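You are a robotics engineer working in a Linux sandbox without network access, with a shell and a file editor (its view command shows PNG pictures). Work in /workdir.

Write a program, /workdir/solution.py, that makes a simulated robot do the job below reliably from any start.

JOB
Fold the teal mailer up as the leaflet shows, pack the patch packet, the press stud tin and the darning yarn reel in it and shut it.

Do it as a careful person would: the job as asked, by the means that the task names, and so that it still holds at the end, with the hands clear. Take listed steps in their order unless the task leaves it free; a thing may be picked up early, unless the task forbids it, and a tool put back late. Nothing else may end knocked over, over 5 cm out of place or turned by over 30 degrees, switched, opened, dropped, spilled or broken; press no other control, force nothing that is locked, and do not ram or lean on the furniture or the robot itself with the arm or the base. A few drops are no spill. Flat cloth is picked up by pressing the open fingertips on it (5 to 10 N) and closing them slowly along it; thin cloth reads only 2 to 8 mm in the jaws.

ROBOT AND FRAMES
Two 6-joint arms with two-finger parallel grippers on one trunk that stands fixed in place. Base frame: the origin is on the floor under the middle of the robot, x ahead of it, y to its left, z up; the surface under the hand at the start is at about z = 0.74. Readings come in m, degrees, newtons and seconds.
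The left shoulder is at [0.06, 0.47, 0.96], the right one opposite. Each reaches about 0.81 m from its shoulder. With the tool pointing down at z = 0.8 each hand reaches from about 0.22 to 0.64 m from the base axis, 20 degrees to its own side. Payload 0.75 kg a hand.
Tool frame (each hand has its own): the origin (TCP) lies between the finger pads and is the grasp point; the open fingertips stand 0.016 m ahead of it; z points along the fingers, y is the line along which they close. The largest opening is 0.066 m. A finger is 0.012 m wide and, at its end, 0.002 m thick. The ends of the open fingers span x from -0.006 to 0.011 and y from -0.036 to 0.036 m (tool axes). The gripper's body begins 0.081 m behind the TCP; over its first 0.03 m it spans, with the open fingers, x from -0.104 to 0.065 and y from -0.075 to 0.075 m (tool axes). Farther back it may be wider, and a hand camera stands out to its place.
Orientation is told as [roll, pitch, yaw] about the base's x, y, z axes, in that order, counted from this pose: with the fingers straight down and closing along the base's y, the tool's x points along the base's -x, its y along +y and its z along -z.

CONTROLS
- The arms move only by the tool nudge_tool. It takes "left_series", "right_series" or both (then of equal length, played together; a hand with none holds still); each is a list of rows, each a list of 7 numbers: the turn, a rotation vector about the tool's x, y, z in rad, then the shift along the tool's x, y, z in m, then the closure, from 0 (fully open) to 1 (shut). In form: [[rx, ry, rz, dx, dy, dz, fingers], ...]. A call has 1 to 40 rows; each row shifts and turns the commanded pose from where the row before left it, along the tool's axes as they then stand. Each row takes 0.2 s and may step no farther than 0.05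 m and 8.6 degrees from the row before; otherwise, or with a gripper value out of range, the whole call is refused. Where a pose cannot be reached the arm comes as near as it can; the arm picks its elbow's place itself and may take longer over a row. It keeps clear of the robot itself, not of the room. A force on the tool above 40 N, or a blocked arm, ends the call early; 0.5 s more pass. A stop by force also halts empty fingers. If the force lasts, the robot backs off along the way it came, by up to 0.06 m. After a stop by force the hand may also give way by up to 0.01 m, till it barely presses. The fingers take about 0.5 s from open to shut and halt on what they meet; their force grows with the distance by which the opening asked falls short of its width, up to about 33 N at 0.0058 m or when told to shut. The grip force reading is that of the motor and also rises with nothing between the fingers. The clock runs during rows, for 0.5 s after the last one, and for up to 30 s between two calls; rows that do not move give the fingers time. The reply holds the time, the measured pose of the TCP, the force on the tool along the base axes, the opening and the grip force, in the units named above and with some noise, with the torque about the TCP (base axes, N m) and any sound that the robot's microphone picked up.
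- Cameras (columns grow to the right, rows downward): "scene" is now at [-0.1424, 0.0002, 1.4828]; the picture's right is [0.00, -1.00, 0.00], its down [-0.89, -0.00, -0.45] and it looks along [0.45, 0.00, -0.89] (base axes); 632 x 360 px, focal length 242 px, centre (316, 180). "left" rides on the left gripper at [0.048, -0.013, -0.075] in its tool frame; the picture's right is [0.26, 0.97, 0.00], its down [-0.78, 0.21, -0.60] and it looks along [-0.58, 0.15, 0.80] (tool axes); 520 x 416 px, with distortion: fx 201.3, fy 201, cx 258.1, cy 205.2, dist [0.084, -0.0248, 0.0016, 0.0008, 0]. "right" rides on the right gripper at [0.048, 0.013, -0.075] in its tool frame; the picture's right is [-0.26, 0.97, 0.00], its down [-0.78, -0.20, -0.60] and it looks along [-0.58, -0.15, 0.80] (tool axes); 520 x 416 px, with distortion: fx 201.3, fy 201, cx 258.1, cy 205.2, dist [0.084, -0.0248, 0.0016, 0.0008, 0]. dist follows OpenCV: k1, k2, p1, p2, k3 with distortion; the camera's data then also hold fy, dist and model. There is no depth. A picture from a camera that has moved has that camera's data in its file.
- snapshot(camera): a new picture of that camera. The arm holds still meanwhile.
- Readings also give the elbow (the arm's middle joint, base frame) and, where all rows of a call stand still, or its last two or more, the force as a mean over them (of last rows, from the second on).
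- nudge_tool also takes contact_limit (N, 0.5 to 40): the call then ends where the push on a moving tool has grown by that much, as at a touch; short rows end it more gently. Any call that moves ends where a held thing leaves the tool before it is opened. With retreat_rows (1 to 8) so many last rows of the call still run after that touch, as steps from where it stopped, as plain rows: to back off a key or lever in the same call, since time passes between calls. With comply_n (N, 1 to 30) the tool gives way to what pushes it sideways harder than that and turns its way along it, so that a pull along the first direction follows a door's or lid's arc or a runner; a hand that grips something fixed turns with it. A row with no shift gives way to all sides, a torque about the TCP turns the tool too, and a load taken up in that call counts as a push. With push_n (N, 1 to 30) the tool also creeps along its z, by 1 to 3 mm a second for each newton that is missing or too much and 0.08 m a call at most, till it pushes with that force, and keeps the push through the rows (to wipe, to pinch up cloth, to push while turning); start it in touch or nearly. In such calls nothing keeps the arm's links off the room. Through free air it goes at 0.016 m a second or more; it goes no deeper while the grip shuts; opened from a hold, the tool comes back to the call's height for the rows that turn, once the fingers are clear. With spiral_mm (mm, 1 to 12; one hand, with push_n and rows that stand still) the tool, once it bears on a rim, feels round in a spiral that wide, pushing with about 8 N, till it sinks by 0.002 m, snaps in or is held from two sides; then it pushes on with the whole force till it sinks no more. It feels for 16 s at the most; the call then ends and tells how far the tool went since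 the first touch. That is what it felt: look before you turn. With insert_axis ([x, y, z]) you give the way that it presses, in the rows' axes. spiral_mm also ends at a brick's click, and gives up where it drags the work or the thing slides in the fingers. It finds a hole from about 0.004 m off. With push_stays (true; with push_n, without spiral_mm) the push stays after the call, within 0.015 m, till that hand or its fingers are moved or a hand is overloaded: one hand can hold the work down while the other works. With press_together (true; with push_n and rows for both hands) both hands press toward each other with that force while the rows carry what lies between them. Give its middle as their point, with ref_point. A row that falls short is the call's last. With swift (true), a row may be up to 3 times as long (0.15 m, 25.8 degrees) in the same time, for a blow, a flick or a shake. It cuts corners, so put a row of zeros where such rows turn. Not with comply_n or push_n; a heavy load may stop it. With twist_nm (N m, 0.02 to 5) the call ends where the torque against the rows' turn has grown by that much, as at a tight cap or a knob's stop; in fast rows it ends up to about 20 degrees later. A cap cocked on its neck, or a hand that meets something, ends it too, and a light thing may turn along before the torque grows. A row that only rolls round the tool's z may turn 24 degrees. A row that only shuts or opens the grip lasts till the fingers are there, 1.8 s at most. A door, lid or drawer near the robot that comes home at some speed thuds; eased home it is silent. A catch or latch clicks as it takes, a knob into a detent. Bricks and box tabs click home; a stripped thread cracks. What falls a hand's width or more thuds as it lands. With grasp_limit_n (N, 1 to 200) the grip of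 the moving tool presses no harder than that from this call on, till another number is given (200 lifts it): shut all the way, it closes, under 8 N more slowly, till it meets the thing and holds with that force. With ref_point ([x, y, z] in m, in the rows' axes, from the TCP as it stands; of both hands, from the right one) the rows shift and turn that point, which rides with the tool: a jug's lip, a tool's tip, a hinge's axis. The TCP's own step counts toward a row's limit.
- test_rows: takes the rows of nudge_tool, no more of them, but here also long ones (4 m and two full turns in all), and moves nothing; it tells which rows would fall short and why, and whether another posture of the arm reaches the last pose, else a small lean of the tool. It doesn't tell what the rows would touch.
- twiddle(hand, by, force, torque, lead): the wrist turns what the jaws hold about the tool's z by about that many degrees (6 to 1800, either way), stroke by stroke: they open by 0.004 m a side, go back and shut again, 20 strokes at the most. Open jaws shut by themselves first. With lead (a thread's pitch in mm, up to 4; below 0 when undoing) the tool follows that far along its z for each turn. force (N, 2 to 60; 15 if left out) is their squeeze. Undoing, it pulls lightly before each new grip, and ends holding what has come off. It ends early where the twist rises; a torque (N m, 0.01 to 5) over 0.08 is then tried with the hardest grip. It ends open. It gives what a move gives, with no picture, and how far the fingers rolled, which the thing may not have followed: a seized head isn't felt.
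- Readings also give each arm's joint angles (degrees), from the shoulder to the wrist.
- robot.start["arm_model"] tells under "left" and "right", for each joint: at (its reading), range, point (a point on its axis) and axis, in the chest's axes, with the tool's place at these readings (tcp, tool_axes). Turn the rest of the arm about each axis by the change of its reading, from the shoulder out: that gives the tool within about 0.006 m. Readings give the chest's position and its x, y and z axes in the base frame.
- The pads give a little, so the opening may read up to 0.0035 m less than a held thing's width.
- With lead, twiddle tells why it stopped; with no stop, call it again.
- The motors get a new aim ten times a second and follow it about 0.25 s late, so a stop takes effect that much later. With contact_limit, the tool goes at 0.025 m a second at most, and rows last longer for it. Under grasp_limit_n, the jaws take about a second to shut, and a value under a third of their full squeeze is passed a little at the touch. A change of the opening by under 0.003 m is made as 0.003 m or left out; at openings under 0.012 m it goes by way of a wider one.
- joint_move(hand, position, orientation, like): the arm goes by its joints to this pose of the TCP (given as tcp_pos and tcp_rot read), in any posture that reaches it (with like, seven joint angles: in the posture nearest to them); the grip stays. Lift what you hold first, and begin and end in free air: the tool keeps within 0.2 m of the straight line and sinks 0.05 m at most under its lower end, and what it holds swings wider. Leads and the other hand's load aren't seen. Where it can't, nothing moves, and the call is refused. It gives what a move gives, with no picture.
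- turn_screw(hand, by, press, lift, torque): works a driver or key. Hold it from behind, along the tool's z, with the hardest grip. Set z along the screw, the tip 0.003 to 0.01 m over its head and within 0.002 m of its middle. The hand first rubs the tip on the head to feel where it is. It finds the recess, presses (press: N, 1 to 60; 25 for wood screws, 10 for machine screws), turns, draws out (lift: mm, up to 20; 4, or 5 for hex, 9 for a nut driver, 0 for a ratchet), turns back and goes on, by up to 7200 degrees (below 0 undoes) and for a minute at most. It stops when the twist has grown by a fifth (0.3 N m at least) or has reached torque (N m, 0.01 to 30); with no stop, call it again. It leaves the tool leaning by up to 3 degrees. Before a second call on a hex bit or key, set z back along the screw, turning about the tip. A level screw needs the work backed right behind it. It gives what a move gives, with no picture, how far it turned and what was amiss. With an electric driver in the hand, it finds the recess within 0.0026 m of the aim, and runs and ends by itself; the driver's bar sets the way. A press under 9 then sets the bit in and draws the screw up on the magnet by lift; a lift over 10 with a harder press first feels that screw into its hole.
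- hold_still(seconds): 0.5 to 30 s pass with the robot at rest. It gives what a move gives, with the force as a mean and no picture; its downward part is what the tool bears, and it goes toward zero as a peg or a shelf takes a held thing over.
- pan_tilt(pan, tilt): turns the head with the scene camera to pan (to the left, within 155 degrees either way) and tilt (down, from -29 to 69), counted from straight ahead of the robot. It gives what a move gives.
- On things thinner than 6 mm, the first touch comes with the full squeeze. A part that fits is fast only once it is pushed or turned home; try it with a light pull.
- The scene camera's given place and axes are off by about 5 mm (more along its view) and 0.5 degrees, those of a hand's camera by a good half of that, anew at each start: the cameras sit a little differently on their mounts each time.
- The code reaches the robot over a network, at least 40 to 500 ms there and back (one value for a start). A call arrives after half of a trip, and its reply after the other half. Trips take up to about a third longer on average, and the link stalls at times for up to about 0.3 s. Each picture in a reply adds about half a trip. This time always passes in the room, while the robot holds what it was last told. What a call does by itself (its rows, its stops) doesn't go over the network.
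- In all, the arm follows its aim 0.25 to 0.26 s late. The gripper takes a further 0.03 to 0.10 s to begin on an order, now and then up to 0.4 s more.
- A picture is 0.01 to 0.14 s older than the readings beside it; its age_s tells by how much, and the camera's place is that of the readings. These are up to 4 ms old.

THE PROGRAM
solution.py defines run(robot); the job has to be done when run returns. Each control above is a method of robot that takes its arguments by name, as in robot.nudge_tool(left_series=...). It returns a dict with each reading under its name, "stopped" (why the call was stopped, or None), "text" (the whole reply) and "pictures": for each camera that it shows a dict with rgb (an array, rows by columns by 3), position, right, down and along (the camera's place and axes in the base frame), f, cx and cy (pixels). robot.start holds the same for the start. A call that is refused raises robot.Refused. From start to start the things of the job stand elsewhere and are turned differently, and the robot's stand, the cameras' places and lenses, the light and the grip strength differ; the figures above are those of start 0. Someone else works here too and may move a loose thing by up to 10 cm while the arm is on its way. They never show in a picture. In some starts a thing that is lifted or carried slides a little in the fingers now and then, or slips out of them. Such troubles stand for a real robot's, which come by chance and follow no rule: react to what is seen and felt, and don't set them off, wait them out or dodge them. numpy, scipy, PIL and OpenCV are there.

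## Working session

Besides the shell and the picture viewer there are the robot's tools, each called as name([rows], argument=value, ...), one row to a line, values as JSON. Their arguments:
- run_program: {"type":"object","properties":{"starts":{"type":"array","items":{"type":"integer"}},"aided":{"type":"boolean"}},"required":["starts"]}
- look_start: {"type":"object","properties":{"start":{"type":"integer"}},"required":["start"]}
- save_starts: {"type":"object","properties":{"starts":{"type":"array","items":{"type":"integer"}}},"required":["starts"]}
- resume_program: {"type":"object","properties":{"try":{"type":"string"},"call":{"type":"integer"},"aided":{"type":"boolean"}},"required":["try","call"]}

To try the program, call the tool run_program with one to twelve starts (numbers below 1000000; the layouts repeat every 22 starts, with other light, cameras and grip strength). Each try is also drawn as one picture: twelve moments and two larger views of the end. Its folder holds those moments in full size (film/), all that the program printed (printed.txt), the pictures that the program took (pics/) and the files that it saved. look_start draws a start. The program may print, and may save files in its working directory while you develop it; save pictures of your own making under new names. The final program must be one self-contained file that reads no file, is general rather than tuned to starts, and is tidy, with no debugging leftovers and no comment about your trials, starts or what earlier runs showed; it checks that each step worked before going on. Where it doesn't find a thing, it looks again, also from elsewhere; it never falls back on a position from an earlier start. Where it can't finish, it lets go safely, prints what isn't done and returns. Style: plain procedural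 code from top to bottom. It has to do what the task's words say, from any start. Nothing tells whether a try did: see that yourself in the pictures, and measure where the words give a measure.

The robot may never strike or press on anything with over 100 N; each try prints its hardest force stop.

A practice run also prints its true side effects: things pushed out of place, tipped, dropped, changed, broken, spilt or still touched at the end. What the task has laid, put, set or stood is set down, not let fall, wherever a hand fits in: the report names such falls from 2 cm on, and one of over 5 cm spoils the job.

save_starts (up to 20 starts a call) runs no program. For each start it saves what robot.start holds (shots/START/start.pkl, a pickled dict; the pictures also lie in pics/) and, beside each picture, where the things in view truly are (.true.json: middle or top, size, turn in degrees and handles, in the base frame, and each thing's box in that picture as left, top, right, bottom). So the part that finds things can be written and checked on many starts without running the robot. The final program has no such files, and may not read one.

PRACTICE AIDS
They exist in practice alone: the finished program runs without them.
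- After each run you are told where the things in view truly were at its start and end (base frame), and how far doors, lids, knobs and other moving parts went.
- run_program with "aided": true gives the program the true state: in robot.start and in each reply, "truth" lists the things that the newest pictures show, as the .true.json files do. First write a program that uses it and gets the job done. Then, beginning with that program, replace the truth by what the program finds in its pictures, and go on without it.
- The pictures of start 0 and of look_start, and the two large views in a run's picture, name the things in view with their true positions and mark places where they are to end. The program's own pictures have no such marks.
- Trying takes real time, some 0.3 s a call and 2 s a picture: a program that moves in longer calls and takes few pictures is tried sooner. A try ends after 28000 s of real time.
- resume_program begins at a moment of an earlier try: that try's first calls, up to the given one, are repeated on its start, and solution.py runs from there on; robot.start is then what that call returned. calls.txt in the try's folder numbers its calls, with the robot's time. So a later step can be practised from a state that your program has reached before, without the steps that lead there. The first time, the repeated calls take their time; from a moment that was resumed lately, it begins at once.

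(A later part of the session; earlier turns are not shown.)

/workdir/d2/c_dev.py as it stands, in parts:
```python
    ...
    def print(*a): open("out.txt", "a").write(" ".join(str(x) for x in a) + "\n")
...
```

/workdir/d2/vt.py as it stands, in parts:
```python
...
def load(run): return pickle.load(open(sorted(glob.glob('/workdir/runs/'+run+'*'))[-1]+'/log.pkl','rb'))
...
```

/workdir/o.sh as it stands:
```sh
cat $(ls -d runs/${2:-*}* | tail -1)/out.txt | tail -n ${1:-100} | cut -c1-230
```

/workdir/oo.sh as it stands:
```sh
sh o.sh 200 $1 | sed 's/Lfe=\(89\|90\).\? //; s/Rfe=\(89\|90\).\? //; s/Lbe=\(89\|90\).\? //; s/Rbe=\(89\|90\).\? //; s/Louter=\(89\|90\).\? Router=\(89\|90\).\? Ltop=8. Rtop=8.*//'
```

View /workdir/start0/pics/000_scene.png

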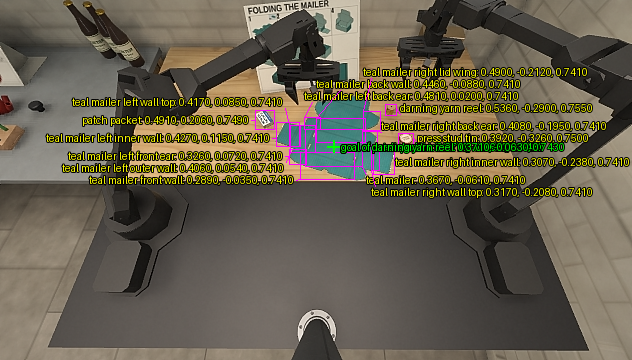

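```bash
cd /workdir && ls runs | tail -20; ls runs/034*; cat runs/034*/out.txt | cut -c1-200 | tail -30; for r in 020 023 024 028 029; do echo "#### $r"; sh oo.sh $r | cut -c1-170 | tail -32; done
```

```text
019_start6
020_start6
021_start6
022_start6
023_start6
024_start6
025_start6
026_start6
027_start6
028_start6
029_start6
030_start6
031_start6
032_start6
033_start6
034_start6
035_start0
035_start13
035_start17
035_start6
calls.txt
film
film.png
log.pkl
out.txt
pics
printed.txt
res.pkl
solution.py
state.pkl
lid50 #0 t 374 p [  3.5 390.2   0.1] r [ 0.  -0.  -0.6] front=90 back=91 lid=47 tuck=115 Lfe=90 Rfe=90 Lbe=90 Rbe=90 Lwing=94 Rwing=95 Louter=90? Router=90? Ltop=86 Rtop=83 Linner=93 Rinner=96
   >> stopped in row 2 (left hand): the held thing left the tool; the commanded pose is now the measured one
lid50 #2 t 377 p [  3.4 390.5   0.2] r [ 0.2 -0.1 -0.6] front=90 back=91 lid=45 tuck=111 Lfe=90 Rfe=90 Lbe=90 Rbe=90 Lwing=94 Rwing=95 Louter=90? Router=90? Ltop=86 Rtop=83 Linner=93 Rinner=96
lid58 #3 t 379 p [  3.7 391.    0.2] r [ 0.3 -0.1 -0.6] front=90 back=91 lid=49 tuck=112 Lfe=90 Rfe=90? Lbe=90 Rbe=90? Lwing=94 Rwing=95 Louter=90? Router=90? Ltop=86 Rtop=83? Linner=93 Rinner=96?
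lid58 #5 t 382 p [  0.8 393.5  -0. ] r [ 0.1  0.  -2.6] front=90 back=91 lid=54 tuck=109 Lfe=90 Rfe=90? Lbe=90 Rbe=90? Lwing=94 Rwing=95 Louter=90? Router=90? Ltop=86 Rtop=83? Linner=93 Rinner=96?
lid69 #6 t 384 p [  1.1 394.2   0.1] r [ 0.3 -0.  -3.2] front=90 back=91 lid=63 tuck=111 Lfe=90 Rfe=90? Lbe=90 Rbe=90? Lwing=94 Rwing=95 Louter=90? Router=90? Ltop=86 Rtop=83 Linner=93 Rinner=96?
lid69 #8 t 385 p [  1.4 394.2  -0. ] r [ 0.1  0.  -3.4] front=90 back=91 lid=64 tuck=110 Lfe=90 Rfe=90? Lbe=90 Rbe=90? Lwing=94 Rwing=95 Louter=90? Router=90? Ltop=86 Rtop=83 Linner=93 Rinner=96?
== MARK entered t 384.8
lid80 #10 t 387 p [ -0.5 390.4   0.2] r [ 0.3 -0.1 -3.9] front=89 back=91 lid=75 tuck=101 Lfe=90 Rfe=90? Lbe=90 Rbe=90? Lwing=94 Rwing=95 Louter=90? Router=90 Ltop=86 Rtop=83 Linner=93 Rinner=96
off #12 t 389 p [ -0.4 393.8   0. ] r [ 0.4 -0.  -3.5] front=89 back=91 lid=73 tuck=102 Lfe=90 Rfe=90? Lbe=90 Rbe=90? Lwing=94 Rwing=95 Louter=90? Router=90 Ltop=86 Rtop=83 Linner=93 Rinner=96
home #14 t 396 p [ -0.8 393.2   0.2] r [ 0.5 -0.1 -3.5] front=89 back=91 lid=92 tuck=88 Lfe=90 Rfe=90? Lbe=90 Rbe=90? Lwing=94 Rwing=95 Louter=90? Router=90? Ltop=86 Rtop=83 Linner=93 Rinner=96?
free #15 t 400 p [ -2.  391.4   0.1] r [ 0.2 -0.  -3.4] front=89 back=91 lid=91 tuck=88 Lfe=90 Rfe=90? Lbe=90 Rbe=90? Lwing=94 Rwing=95 Louter=90? Router=90? Ltop=86 Rtop=83 Linner=93 Rinner=96?
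free #16 t 411 p [ -2.  391.4   0.1] r [ 0.2 -0.  -3.4] front=89 back=91 lid=91 tuck=88 Lfe=90 Rfe=90? Lbe=90 Rbe=90? Lwing=94 Rwing=95 Louter=90? Router=90? Ltop=86 Rtop=83 Linner=93 Rinner=96?
== MARK shut t 411.1
#### 020
     hold left front dp [ 0.  -0.2  0.8] dr [-1.5  1.8 -0.4] gap 2.0 err [3.1 2.6 1.7] F [-4. -2.  6.]
pushed right front ear #31 t 122 p [  3.1 385.3   0.2] r [-0.   0.1 -2.9] front=83 back=79 lid=2 Lfe=93 Rfe=156 Lbe=94 Rbe=93
     hold left front dp [0.2 0.1 1.1] dr [-2.8 -0.4  0. ] gap 2.2 err [1.5 3.  1.6] F [-7. -2.  9.]
free #33 t 125 p [  6.1 381.7   0.1] r [ 0.  -0.  -4.2] front=84 back=70 lid=2 Lfe=93 Rfe=92 Lbe=93 Rbe=91
     hold left front dp [0.  0.4 1.3] dr [-1.3 -1.3  0.1] gap 2.2 err [3.1 0.8 1.3] F [-3. -1.  7.]
== MARK ears t 124.7
under #35 t 132 p [  4.6 384.7  22. ] r [ -1.3 -12.9  -4.5] front=81 back=70 lid=2 Lfe=93 Rfe=92 Lbe=93 Rbe=91 Louter=13 Router=3
     hold left front dp [ 1.5 -1.4 -0.8] dr [-1.3  0.3 -1.2] gap 2.0 err [2.3 1.1 2.1] F [3. 2. 5.]
arc0 #36 t 135 p [  3.7 381.5   0.2] r [-0.1 -0.  -3.5] front=83 back=71 lid=2 Lfe=93 Rfe=92 Lbe=93 Rbe=91 Router=38 Rtop=9 Rinner=8
     hold left front dp [0.1 0.5 0.8] dr [-0.8  0.9  0.2] gap 2.0 err [-1.7 -0.2 -0.4] F [-9. -7.  7.]
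arc1 #37 t 136 p [  4.  381.6   0.2] r [-0.1 -0.  -3.9] front=83 back=71 lid=2 Lfe=93 Rfe=92 Lbe=93 Rbe=91 Router=60 Rtop=9 Rinner=8
     hold left front dp [0.5 0.3 0.9] dr [-0.6  0.5  0.2] gap 2.0 err [-1.3  0.1 -0.1] F [-9. -6.  7.]
arc2 #38 t 138 p [  4.2 381.8   0.2] r [-0.  -0.  -3.7] front=83 back=71 lid=2 Lfe=93 Rfe=92 Lbe=93 Rbe=91 Router=85 Rtop=7 Rinner=7
     hold left front dp [0.4 0.3 1. ] dr [-0.7  0.7  0.2] gap 2.0 err [-0.9  0.3 -0.1] F [-9. -5.  7.]
arc3 #40 t 139 p [  3.6 383.    0.1] r [ 0.  -0.  -2.9] front=82 back=71 lid=2 Lfe=93 Rfe=126 Lbe=93 Rbe=102 Router=94 Rtop=42 Rinner=12
     hold left front dp [0.4 0.4 1. ] dr [-1.2  1.4  0.1] gap 2.0 err [-0.9  1.  -0.4] F [-8. -4.  6.]
arc4 #41 t 141 p [  3.5 383.4   0. ] r [-0.1  0.  -2.7] front=82 back=71 lid=2 Lfe=93 Rfe=128 Lbe=93 Rbe=102? Router=94 Rtop=65 Rinner=21
     hold left front dp [0.2 0.5 0.8] dr [-1.1  1.5  0. ] gap 2.0 err [-0.9  1.2 -0.4] F [-7. -4.  7.]
arc5 #42 t 142 p [  3.3 383.5   0.1] r [-0.   0.  -2.7] front=83 back=71 lid=2 Lfe=93 Rfe=135 Lbe=93 Rbe=102? Router=94 Rtop=55 Rinner=48
     hold left front dp [0.4 0.6 0.9] dr [-0.9  1.5  0.1] gap 2.0 err [-0.9  1.4 -0.5] F [-7. -3.  6.]
arc6 #44 t 144 p [  3.2 383.8   0. ] r [ 0.1  0.  -2.5] front=82 back=71 lid=2 Lfe=93 Rfe=133 Lbe=93 Rbe=102? Router=94 Rtop=50 Rinner=56
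     hold left front dp [0.3 0.5 1.2] dr [-1.1  1.7  0. ] gap 2.0 err [-1.   1.9 -0.6] F [-8. -2.  6.]
arc7 #45 t 146 p [  3.1 384.3   0.1] r [-0.1 -0.  -2.3] front=81 back=71 lid=2 Lfe=93 Rfe=127 Lbe=93 Rbe=102? Router=94 Rtop=27 Rinner=85
     hold left front dp [0.3 0.7 1.2] dr [-2.1  1.9  0.1] gap 2.2 err [-0.8  1.9 -0.6] F [-7. -4.  6.]
arc8 #46 t 147 p [  3.2 384.6   0.2] r [-0.  -0.  -2.4] front=81 back=71 lid=2 Lfe=93 Rfe=122 Lbe=93 Rbe=102? Router=94 Rtop=18 Rinner=95
     hold left front dp [0.5 0.8 0.8] dr [-2.6  1.9  0. ] gap 2.2 err [-0.7  1.6 -0.6] F [-6. -4.  6.]
shut #48 t 154 p [  2.7 385.1   0.3] r [-0.2  0.  -1.9] front=81 back=71 lid=2 Lfe=93 Rfe=95 Lbe=93 Rbe=102? Router=91 Rtop=14 Rinner=123
     hold left front dp [0.5 1.  0.6] dr [-2.4  2.4  0. ] gap 2.2 err [-0.7  1.8 -0.8] F [-5. -2.  3.]
gap 22.5
free #50 t 156 p [  7.9 380.3   0.3] r [ 0.1 -0.  -5. ] front=82 back=71 lid=2 Lfe=93 Rfe=92 Lbe=93 Rbe=102? Router=59 Rtop=25 Rinner=74
     hold left front dp [0.3 0.5 1.2] dr [-1.  -0.2  0.3] gap 2.0 err [ 1.3 -0.6 -0.3] F [-4. -4.  5.]
== MARK right t 156.2
#### 023
154 #0 t 56 p [ -2.3 372.3 109.4] r [-47.9  -1.3   2.7] front=7 back=137 lid=11 Lbe=-2
     hold left lid dp [1.3 0.4 0.6] dr [ 0.1 -1.9  0.4] gap 2.0 err [-2.5  8.2  1.2] F [ 5. 16. -9.]
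     hold right front dp [-2.  -0.5  1. ] dr [-0.5  1.5 -1. ] gap 2.0 err [-2.1 -1.1  1.4] F [ 9. -8.  2.]
164 #2 t 60 p [ -2.6 366.1 107. ] r [-50.9  -1.4   3.5] front=8 back=141 lid=14 Lbe=-10 Rbe=-10
     hold left lid dp [1.  0.9 0.9] dr [ 0.2 -2.4  0.6] gap 2.0 err [-2.6  7.1  1.5] F [ 4. 13. -9.]
     hold right front dp [-2.5 -0.2  1.3] dr [-0.1  2.  -1.8] gap 2.0 err [-2.3 -3.7  0.3] F [10. -8.  1.]
== MARK b164 t 59.5
174 #4 t 63 p [ -2.8 363.  104.6] r [-53.8  -2.1   4.1] front=6 back=144 lid=14 Lbe=-16 Rbe=-16
     hold left lid dp [1.  1.8 0.8] dr [-0.4 -2.8  0.8] gap 2.2 err [-3.2  8.8  3.4] F [ 3. 13. -9.]
     hold right front dp [-2.4 -0.3  1.6] dr [ 0.3  2.8 -2. ] gap 2.2 err [-2.3 -3.4  0.2] F [ 7. -8.  2.]
== MARK b174 t 63.4
182 #6 t 67 p [ -2.3 359.1 101.3] r [-58.4  -2.5   4.3] front=2 back=145 lid=17 Lbe=-20 Rbe=-16?
     hold left lid dp [0.9 2.1 1. ] dr [-0.1 -3.2  1. ] gap 2.2 err [-2.9 10.2  3.1] F [-2.  7.  5.]
     hold right front dp [-2.5 -0.5  1.5] dr [ 1.1  3.  -2.2] gap 2.2 err [-2.  -3.3 -0.4] F [ 6. -6.  2.]
== MARK b182 t 67.3
182 #8 t 71 p [ -2.2 358.2 100.6] r [-59.3  -2.5   4.3] front=2 back=146 lid=17 Lbe=-22 Rbe=-16?
     hold left lid dp [1.  2.2 0.9] dr [-0.1 -3.3  1.1] gap 2.2 err [-2.7  9.   2.2] F [-2.  5.  4.]
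     hold right front dp [-2.4 -0.4  1.4] dr [ 1.5  3.  -2.4] gap 2.2 err [-1.9 -3.2 -0.8] F [ 5. -6.  1.]
89 #9 t 75 p [ -3.5 377.3   9.9] r [-4.2  3.2  0.9] front=82 back=89 lid=5 Lbe=-9 Rbe=-16? Router=3
     hold left lid dp [ 0.5 -1.   0.5] dr [ 0.2 -0.8  3.8] gap 2.0 err [2.1 3.4 3.1] F [0. 5. 5.]
     hold right front dp [0.9 2.4 1.2] dr [-2.1  0.1 -3.1] gap 2.2 err [-0.5  0.7  2.8] F [ 9. -9.  4.]
down #10 t 76 p [ -0.9 377.3   3.2] r [-0.9  1.5  1. ] front=89 back=87 lid=4 Lbe=-9 Rbe=-16? Router=2
     hold left lid dp [-0.1  0.1  0.5] dr [ 0.1 -0.8  1.9] gap 2.0 err [0.7 1.2 3.9] F [2. 3. 6.]
     hold right front dp [-0.4 -0.   1.4] dr [-1.5  0.5 -1.3] gap 2.0 err [0.1 1.  2.4] F [10. -8.  4.]
free #12 t 79 p [ -1.3 378.2   3.2] r [-0.8  1.5  0.7] front=89 back=86 lid=4? Lbe=-9 Rbe=-16? Router=2
     hold right front dp [ 0.1 -0.   1.2] dr [-1.6  0.2 -1.3] gap 2.0 err [-0.1  1.5  2.3] F [ 8. -8.  5.]
== MARK walls t 78.9
#### 024
     hold left front dp [ 0.1 -0.3  0.3] dr [-0.7  0.8 -0.2] gap 2.0 err [3.1 3.4 1.4] F [-3. -1.  4.]
free #27 t 141 p [  2.3 381.9   1.1] r [-0.9 -0.   0.7] front=88 back=83 lid=5 Lfe=95 Rfe=93 Lbe=93 Rbe=94
     hold left front dp [ 0.1 -0.3  0.2] dr [-0.8  0.9 -0.2] gap 2.0 err [3.1 3.3 1.3] F [-2. -1.  2.]
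squared #28 t 142 p [  3.8 382.    2.9] r [-2.  -0.2 -0. ] front=88 back=83 lid=5 Lfe=95 Rfe=93 Lbe=93 Rbe=94?
     hold left front dp [-0.   0.2  0.1] dr [0.1 0.1 0.1] gap 2.0 err [3.7 3.9 3.5] F [-9. -9.  7.]
== MARK ears t 142.3
under #30 t 149 p [  3.8 386.6  25.8] r [ -2.4 -13.9  -0.5] front=88 back=83 lid=5 Lfe=95 Rfe=93 Lbe=93 Rbe=94 Louter=13 Router=2
     hold left front dp [ 0.8 -1.  -1.6] dr [ 0.1 -0.2 -0.5] gap 2.0 err [2.8 2.3 2. ] F [3. 1. 4.]
arc0 #31 t 152 p [  4.2 384.6   1. ] r [-1.  -0.  -0.6] front=89 back=83 lid=5? Lfe=95 Rfe=93 Lbe=93 Rbe=94 Router=42 Rtop=9 Rinner=8
     hold left front dp [ 0.2  0.2 -0. ] dr [ 0.5 -0.3  0.3] gap 2.0 err [ 0.1  2.8 -2.9] F [-9. -6.  6.]
arc1 #32 t 154 p [  4.6 384.4   1.1] r [-1.  -0.1 -0.8] front=90 back=83 lid=5? Lfe=95 Rfe=93 Lbe=93 Rbe=94 Router=62 Rtop=8 Rinner=8
     hold left front dp [0.2 0.5 0.1] dr [ 0.7 -0.5  0.3] gap 2.0 err [ 0.3  2.9 -3.2] F [-8. -6.  5.]
arc2 #33 t 155 p [  4.6 384.7   1. ] r [-0.9  0.  -0.8] front=90 back=83 lid=5? Lfe=95 Rfe=93 Lbe=93 Rbe=94 Router=85 Rtop=7 Rinner=7
     hold left front dp [ 0.3  0.3 -0.1] dr [ 0.6 -0.4  0.2] gap 2.0 err [ 0.5  2.9 -3.2] F [-8. -4.  5.]
arc3 #35 t 157 p [  4.5 384.8   0.8] r [-0.7  0.  -0.5] front=90 back=83 lid=5 Lfe=95 Rfe=94 Lbe=93 Rbe=94 Router=91 Rtop=34 Rinner=11
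     hold left front dp [0.2 0.1 0.1] dr [ 0.4 -0.1  0.3] gap 2.0 err [ 0.5  3.1 -3.4] F [-7. -4.  5.]
arc4 #36 t 158 p [  4.1 385.3   0.6] r [-0.6  0.1 -0.1] front=90 back=83 lid=5 Lfe=95 Rfe=95 Lbe=93 Rbe=94? Router=91 Rtop=71 Rinner=11
     hold left front dp [0.2 0.1 0.1] dr [0.2 0.2 0.3] gap 2.0 err [ 0.5  3.3 -3.6] F [-7. -4.  5.]
arc5 #38 t 160 p [  4.  385.3   0.6] r [-0.5  0.   0.1] front=90 back=84 lid=5 Lfe=95 Rfe=94 Lbe=93 Rbe=94? Router=90 Rtop=89 Rinner=28
     hold left front dp [0.2 0.2 0.3] dr [0.1 0.4 0.3] gap 2.0 err [ 0.5  3.4 -3.8] F [-6. -3.  4.]
arc6 #39 t 162 p [  4.  385.4   0.6] r [-0.5  0.   0. ] front=90 back=84 lid=5 Lfe=95 Lbe=93 Rbe=94? Router=88 Rtop=93 Rinner=52
     hold left front dp [0.3 0.3 0.1] dr [0.  0.4 0.3] gap 2.0 err [ 0.7  3.3 -3.9] F [-5. -3.  3.]
arc7 #41 t 163 p [  4.5 385.4   0.6] r [-0.3 -0.   0.2] front=90 back=85 lid=5 Lfe=95 Lbe=93 Rbe=94? Router=89 Rtop=94 Rinner=68
     hold left front dp [-0.3  0.5  0.3] dr [-0.1  0.4  0.4] gap 2.0 err [ 0.7  3.3 -4.2] F [-4. -2.  3.]
arc8 #42 t 165 p [  5.  384.9   0.5] r [-0.3  0.  -0.1] front=90 back=85 lid=5 Lfe=95 Lbe=93? Rbe=94? Router=89 Rtop=89 Rinner=75
     hold left front dp [0.4 0.3 0. ] dr [-0.1  0.2  0.2] gap 2.0 err [ 1.6  2.7 -4.1] F [-4. -2.  3.]
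shut #44 t 167 p [  5.1 384.9   0.5] r [-0.3  0.  -0.1] front=90 back=85 lid=5 Lfe=95 Lbe=93? Rbe=94? Router=89 Rtop=85 Rinner=80
     hold left front dp [0.4 0.4 0.1] dr [-0.1  0.2  0.2] gap 2.0 err [ 1.7  2.8 -4.2] F [-3. -2.  3.]
gap 17.0
free #46 t 170 p [  8.1 382.6   0.7] r [-0.3 -0.2 -2.1] front=90 back=85 lid=5 Lfe=95 Lbe=93 Rbe=94? Router=50 Rtop=52 Rinner=43
     hold left front dp [0.1 0.5 0.3] dr [ 0.5 -1.4  0.5] gap 2.0 err [ 2.4  1.7 -4.3] F [-2. -2.  3.]
== MARK right t 169.8
#### 028
grasp #22 t 284 p [ 80.5 405.2  44. ] r [-39.3  -8.6  43. ] front=90 back=89 lid=83 Lwing=-20 Rwing=-19 Louter=90 Router=89 Ltop=95 Rtop=96 Linner=85? Rinner=83
   >> stops so far: 1, the hardest at 40 N
put #24 t 288 p [ 11.7 359.7  10.2] r [-1.4  6.2 31.3] front=90 back=89 lid=46 Lwing=-6 Rwing=-6 Louter=90 Router=90 Ltop=95 Rtop=95 Linner=85? Rinner=84
   >> stops so far: 1, the hardest at 40 N
   >> stops so far: 1, the hardest at 40 N
packed #25 t 297 p [ 11.7 359.8  10.1] r [-1.3  6.2 31.3] front=90 back=89 lid=46 Lwing=-6 Rwing=-6 Louter=90 Router=90 Ltop=95 Rtop=95 Linner=85? Rinner=84
darning yarn reel [119.8 -70.9  18.6] -80.0 0
== MARK packed t 297.4
   >> stops so far: 1, the hardest at 40 N
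   >> stops so far: 1, the hardest at 40 N
   >> stops so far: 1, the hardest at 40 N
gap 0.0
tuck #27 t 319 p [  0.2 355.1   9.5] r [-1.6  5.6 32.6] front=90 back=90 lid=54 tuck=8 Lwing=-6 Rwing=-2 Louter=90 Router=90 Ltop=95? Rtop=95 Linner=85? Rinner=84
     hold right lid dp [10.8 -1.   3.3] dr [-8.  -0.6  0.3] gap 3.5 err [-2.1 -3.4 -9.5] F [ 1. -2.  3.]
   >> stops so far: 1, the hardest at 40 N
free #29 t 322 p [  6.1 355.2   4.5] r [-0.7  2.7 34. ] front=90 back=90 lid=49 tuck=2 Lwing=-6? Rwing=4 Louter=90? Router=90 Ltop=95? Rtop=95 Linner=85? Rinner=84
     hold right lid dp [10.5 -1.7  3.1] dr [-3.2 -4.3 -0.9] gap 2.7 err [-2.4 -2.2 -7.6] F [ 1. -2.  6.]
== MARK tuck t 321.5
   >> stops so far: 1, the hardest at 40 N
   >> left hand out of reach, approached as far as the arm can: row 8 (row 8: the arm would meet the robot's body; short by 0.006 m and 4.0 degrees)
   >> stops so far: 1, the hardest at 40 N
wing #31 t 327 p [  5.  355.9   5.2] r [-0.6  3.2 33.5] front=90 back=90 lid=48 tuck=2 Lwing=-6 Rwing=4 Louter=90? Router=90 Ltop=94 Rtop=95 Linner=85? Rinner=84
     hold right lid dp [10.9 -1.8  3.1] dr [-2.2 -3.8 -0.9] gap 2.5 err [-2.4 -1.1 -6.8] F [0. 1. 5.]
   >> stops so far: 1, the hardest at 40 N
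   >> right hand out of reach, approached as far as the arm can: row 2 (row 2: joint 6 at its end (1 is at the shoulder); short by 0.009 m and 5.0 degrees)
   >> stops so far: 1, the hardest at 40 N
wing #33 t 332 p [  4.9 355.7   0.1] r [ 0.1  0.1 33.5] front=90 back=90 lid=47 tuck=2 Lwing=-6 Louter=90 Router=90 Ltop=94 Rtop=95 Linner=85 Rinner=84
     hold left lid dp [-119.3   18.1  -58.1] dr [ 18.7  13.  -35.4] gap 17.3 err [-0.8 -0.1 -0.7] F [2. 0. 6.]
   >> left hand out of reach, approached as far as the arm can: row 1 (row 1: the arm would meet the robot's body; short by 0.023 m and 7.0 degrees)
   >> stops so far: 1, the hardest at 40 N
wings #36 t 338 p [  5.  355.6   0. ] r [ 0.1  0.1 33.5] front=90 back=90 lid=47 tuck=2 Lwing=-6 Louter=90 Router=90 Ltop=94 Rtop=95 Linner=85 Rinner=84
== MARK wings t 337.9
#### 029
start #0 t 228 p [ -1.4 380.5   0.1] r [-0.1  0.   1. ] front=88 back=89 lid=5? 
patch packet gap 42.8
grasp #1 t 237 p [ -1.3 380.7   0.1] r [ 0.2 -0.   1. ] front=88 back=89 lid=5 
put #3 t 244 p [ -2.5 380.2   0.3] r [ 0.  -0.1  0.6] front=89 back=89 lid=5 
packed #4 t 250 p [ -7.3 378.6  -0. ] r [ 0.  -0.  -0.4] front=89 back=89 lid=5 
patch packet [-35.7   8.2  12.1] 2.0 0
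press stud tin gap 46.5
grasp #5 t 259 p [ -7.5 378.6  -0.1] r [ 0.1  0.  -0.4] front=89 back=89 lid=5 
put #7 t 266 p [ -5.6 378.1   0. ] r [-0.  0.  0.] front=89 back=89 lid=5 
packed #8 t 272 p [ -0.4 376.7  -0.1] r [ 0.  -0.1  1. ] front=89 back=89 lid=5? 
press stud tin [33.8 20.7 13.1] -124.0 0
darning yarn reel gap 32.800000000000004
grasp #9 t 278 p [ -0.4 376.7   0. ] r [ 0.1 -0.   1. ] front=89? back=89 lid=5 
put #11 t 286 p [ -0.3 376.6  -0. ] r [-0.1 -0.   1. ] front=89 back=89 lid=5 
packed #12 t 292 p [ -0.4 376.6  -0.1] r [-0.  0.  1.] front=89? back=89 lid=5 
darning yarn reel [  6.2 -15.7  18.1] -122.0 0
== MARK packed t 291.9
gap 0.0
tuck #14 t 310 p [  1.  376.    0.1] r [0.2 0.1 6.3] front=90 back=91 lid=10 tuck=4 
     hold right lid dp [-1.2 -1.2  0.5] dr [-7.  -4.1  0.7] gap 3.5 err [-3.9 -3.5 -1.8] F [ 3. -6.  3.]
free #16 t 313 p [ -3.  376.    0.5] r [-0.1  0.2  2.2] front=90 back=91 lid=4 
     hold right lid dp [-1.9 -1.4  2.4] dr [-0.5 -0.2  0. ] gap 2.2 err [-5.  -4.2 -1.4] F [ 2. -4.  4.]
== MARK tuck t 312.6
wing #18 t 320 p [  6.3 388.1   4.8] r [-3.7  0.5 -0.6] front=89 back=90 lid=7 Lwing=102 
     hold right lid dp [-0.8 -2.   1. ] dr [-0.3  0.2  0.2] gap 2.0 err [ 8.2 11.2 -1.3] F [15.  1.  6.]
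wing #20 t 326 p [ 17.6 384.8   0.3] r [-0.2  0.1 -0.1] front=89? back=90 lid=6 Lwing=101 Rwing=2 
     hold left lid dp [-27.1  -1.1   4.6] dr [-1.4  3.1 -0.5] gap 13.5 err [-5.2  7.  -2.1] F [-13.  -5.   5.]
wings #23 t 333 p [ 17.  379.4   0.1] r [-0.  -0.   2.2] front=89 back=90 lid=5 Lwing=59 
== MARK wings t 333.0
```

```bash
cd /workdir && df -h . | tail -1; du -sh runs; ls runs/035_start0/pics | head -8; cat runs/035_start0/pics/$(ls runs/035_start0/pics | grep json | sed -n 5p) | head -c 700; echo; head -12 runs/035_start0/calls.txt | cut -c1-150; cat runs/035_start0/printed.txt | head; python3 - <<'E'
import pickle
L=pickle.load(open('/workdir/runs/035_start0/log.pkl','rb'))
print(L[1]['reply'].keys()); print(L[1]['reply']['text']); print(L[1]['pic'].keys()); print(L[1]['truth'][0])
E
grep -h ">>" runs/0[23]*/out.txt | sed 's/[0-9.]\+/N/g' | sort | uniq -c | sort -rn | head -20
```

```text
/dev/vda        252G  2.4G   79G   3% /
951M	runs
000_left.json
000_left.png
000_right.json
000_right.png
000_scene.json
000_scene.png
003_scene.json
003_scene.png
{"position": [0.3248, 0.1603, 0.9793], "right": [0.3695, 0.919, -0.1371], "down": [0.7416, -0.2028, 0.6395], "along": [0.5599, -0.338, -0.7566], "f": 201.3, "cx": 258.1, "cy": 205.2, "fy": 201.0, "dist": [0.084, -0.0248, 0.0016, 0.0008, 0], "model": "radial", "age_s": 0.03}
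1 3.3 s nudge_tool
2 4.8 s pan_tilt
3 5.3 s snapshot
4 8.3 s nudge_tool
5 8.7 s snapshot
6 11.1 s nudge_tool
7 11.6 s snapshot
8 15.3 s nudge_tool
9 15.8 s snapshot
10 19.8 s nudge_tool
11 20.2 s snapshot
12 22.8 s nudge_tool
dict_keys(['stopped', 'text', 't', 'left_tcp_pos', 'left_tcp_rot', 'left_ft_force', 'left_moment', 'left_finger_gap', 'left_grip_force', 'left_joint angles', 'left_elbow', 'right_tcp_pos', 'right_tcp_rot', 'right_ft_force', 'right_moment', 'right_finger_gap', 'right_grip_force', 'right_joint angles', 'right_elbow', "left joints allow a turn about the tool's z of", 'chest position', 'chest axes', 'head pan, tilt', 'truth'])
t: 8.3
left_tcp_pos: [0.3707, 0.1324, 0.9087]
left_tcp_rot: [-6.8, -5.3, -36.2]
left_ft_force: [-6.4, 7.0, 1.1]
left_moment: [0.24, 0.32, -0.04]
left_finger_gap: 0.066
left_grip_force: 0.0
left_joint angles: [44.8, 20.2, 0.0, 92.3, 6.8, 61.5, 5.3]
left_elbow: [0.1732, 0.358, 1.2212]
right_tcp_pos: [0.3295, -0.3043, 0.9965]
right_tcp_rot: [6.8, -5.1, 36.6]
right_ft_force: [7.9, 4.0, 1.4]
right_moment: [-0.23, 0.21, 0.04]
right_finger_gap: 0.066
right_grip_force: 0.0
right_joint angles: [26.8, -9.2, 0.0, 113.1, 7.9, 72.5, -12.3]
right_elbow: [0.0691, -0.4652, 1.2659]
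left joints allow a turn about the tool's z of: [180.0, -170.0]
chest position: [-0.0001, -0.0001, 0.9601]
chest axes: [[1.0, 0.0, 0.0], [0.0, 1.0, 0.0], [0.0, 0.0, 1.0]]
head pan, tilt: [0.0, 52.1]
dict_keys(['position', 'right', 'down', 'along', 'f', 'cx', 'cy', 'fy', 'dist', 'model', 'age_s', 'rgb'])
{'name': 'teal mailer', 'centre': [0.367, -0.061, 0.741], 'size': [0.186, 0.108, 0.003], 'yaw': -109.0, 'tilt': 0, 'foot_top_z': [0.74, 0.743]}
     22    >> stops so far: N, the hardest at N N
      3    >> left hand out of reach, approached as far as the arm can: row N (row N: the arm can't take that pose from this posture; short by N m and N degrees)
      3    >> left hand out of reach, approached as far as the arm can: row N (row N: joint N at its end (N is at the shoulder); short by N m and N degrees)
      2    >> left hand out of reach, approached as far as the arm can: row N (row N: the arm would meet the robot's body; short by N m and N degrees)
      2    >> heard: click, click
      1    >> stopped in row N (left hand): the held thing left the tool; the commanded pose is now the measured one
      1    >> stopped in row N (left hand): the force on the tool passed its limit at N N (the readings are from after the stop); the commanded pose is now the measured one
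      1    >> right hand out of reach, approached as far as the arm can: row N (row N: joint N at its end (N is at the shoulder); short by N m and N degrees)
```

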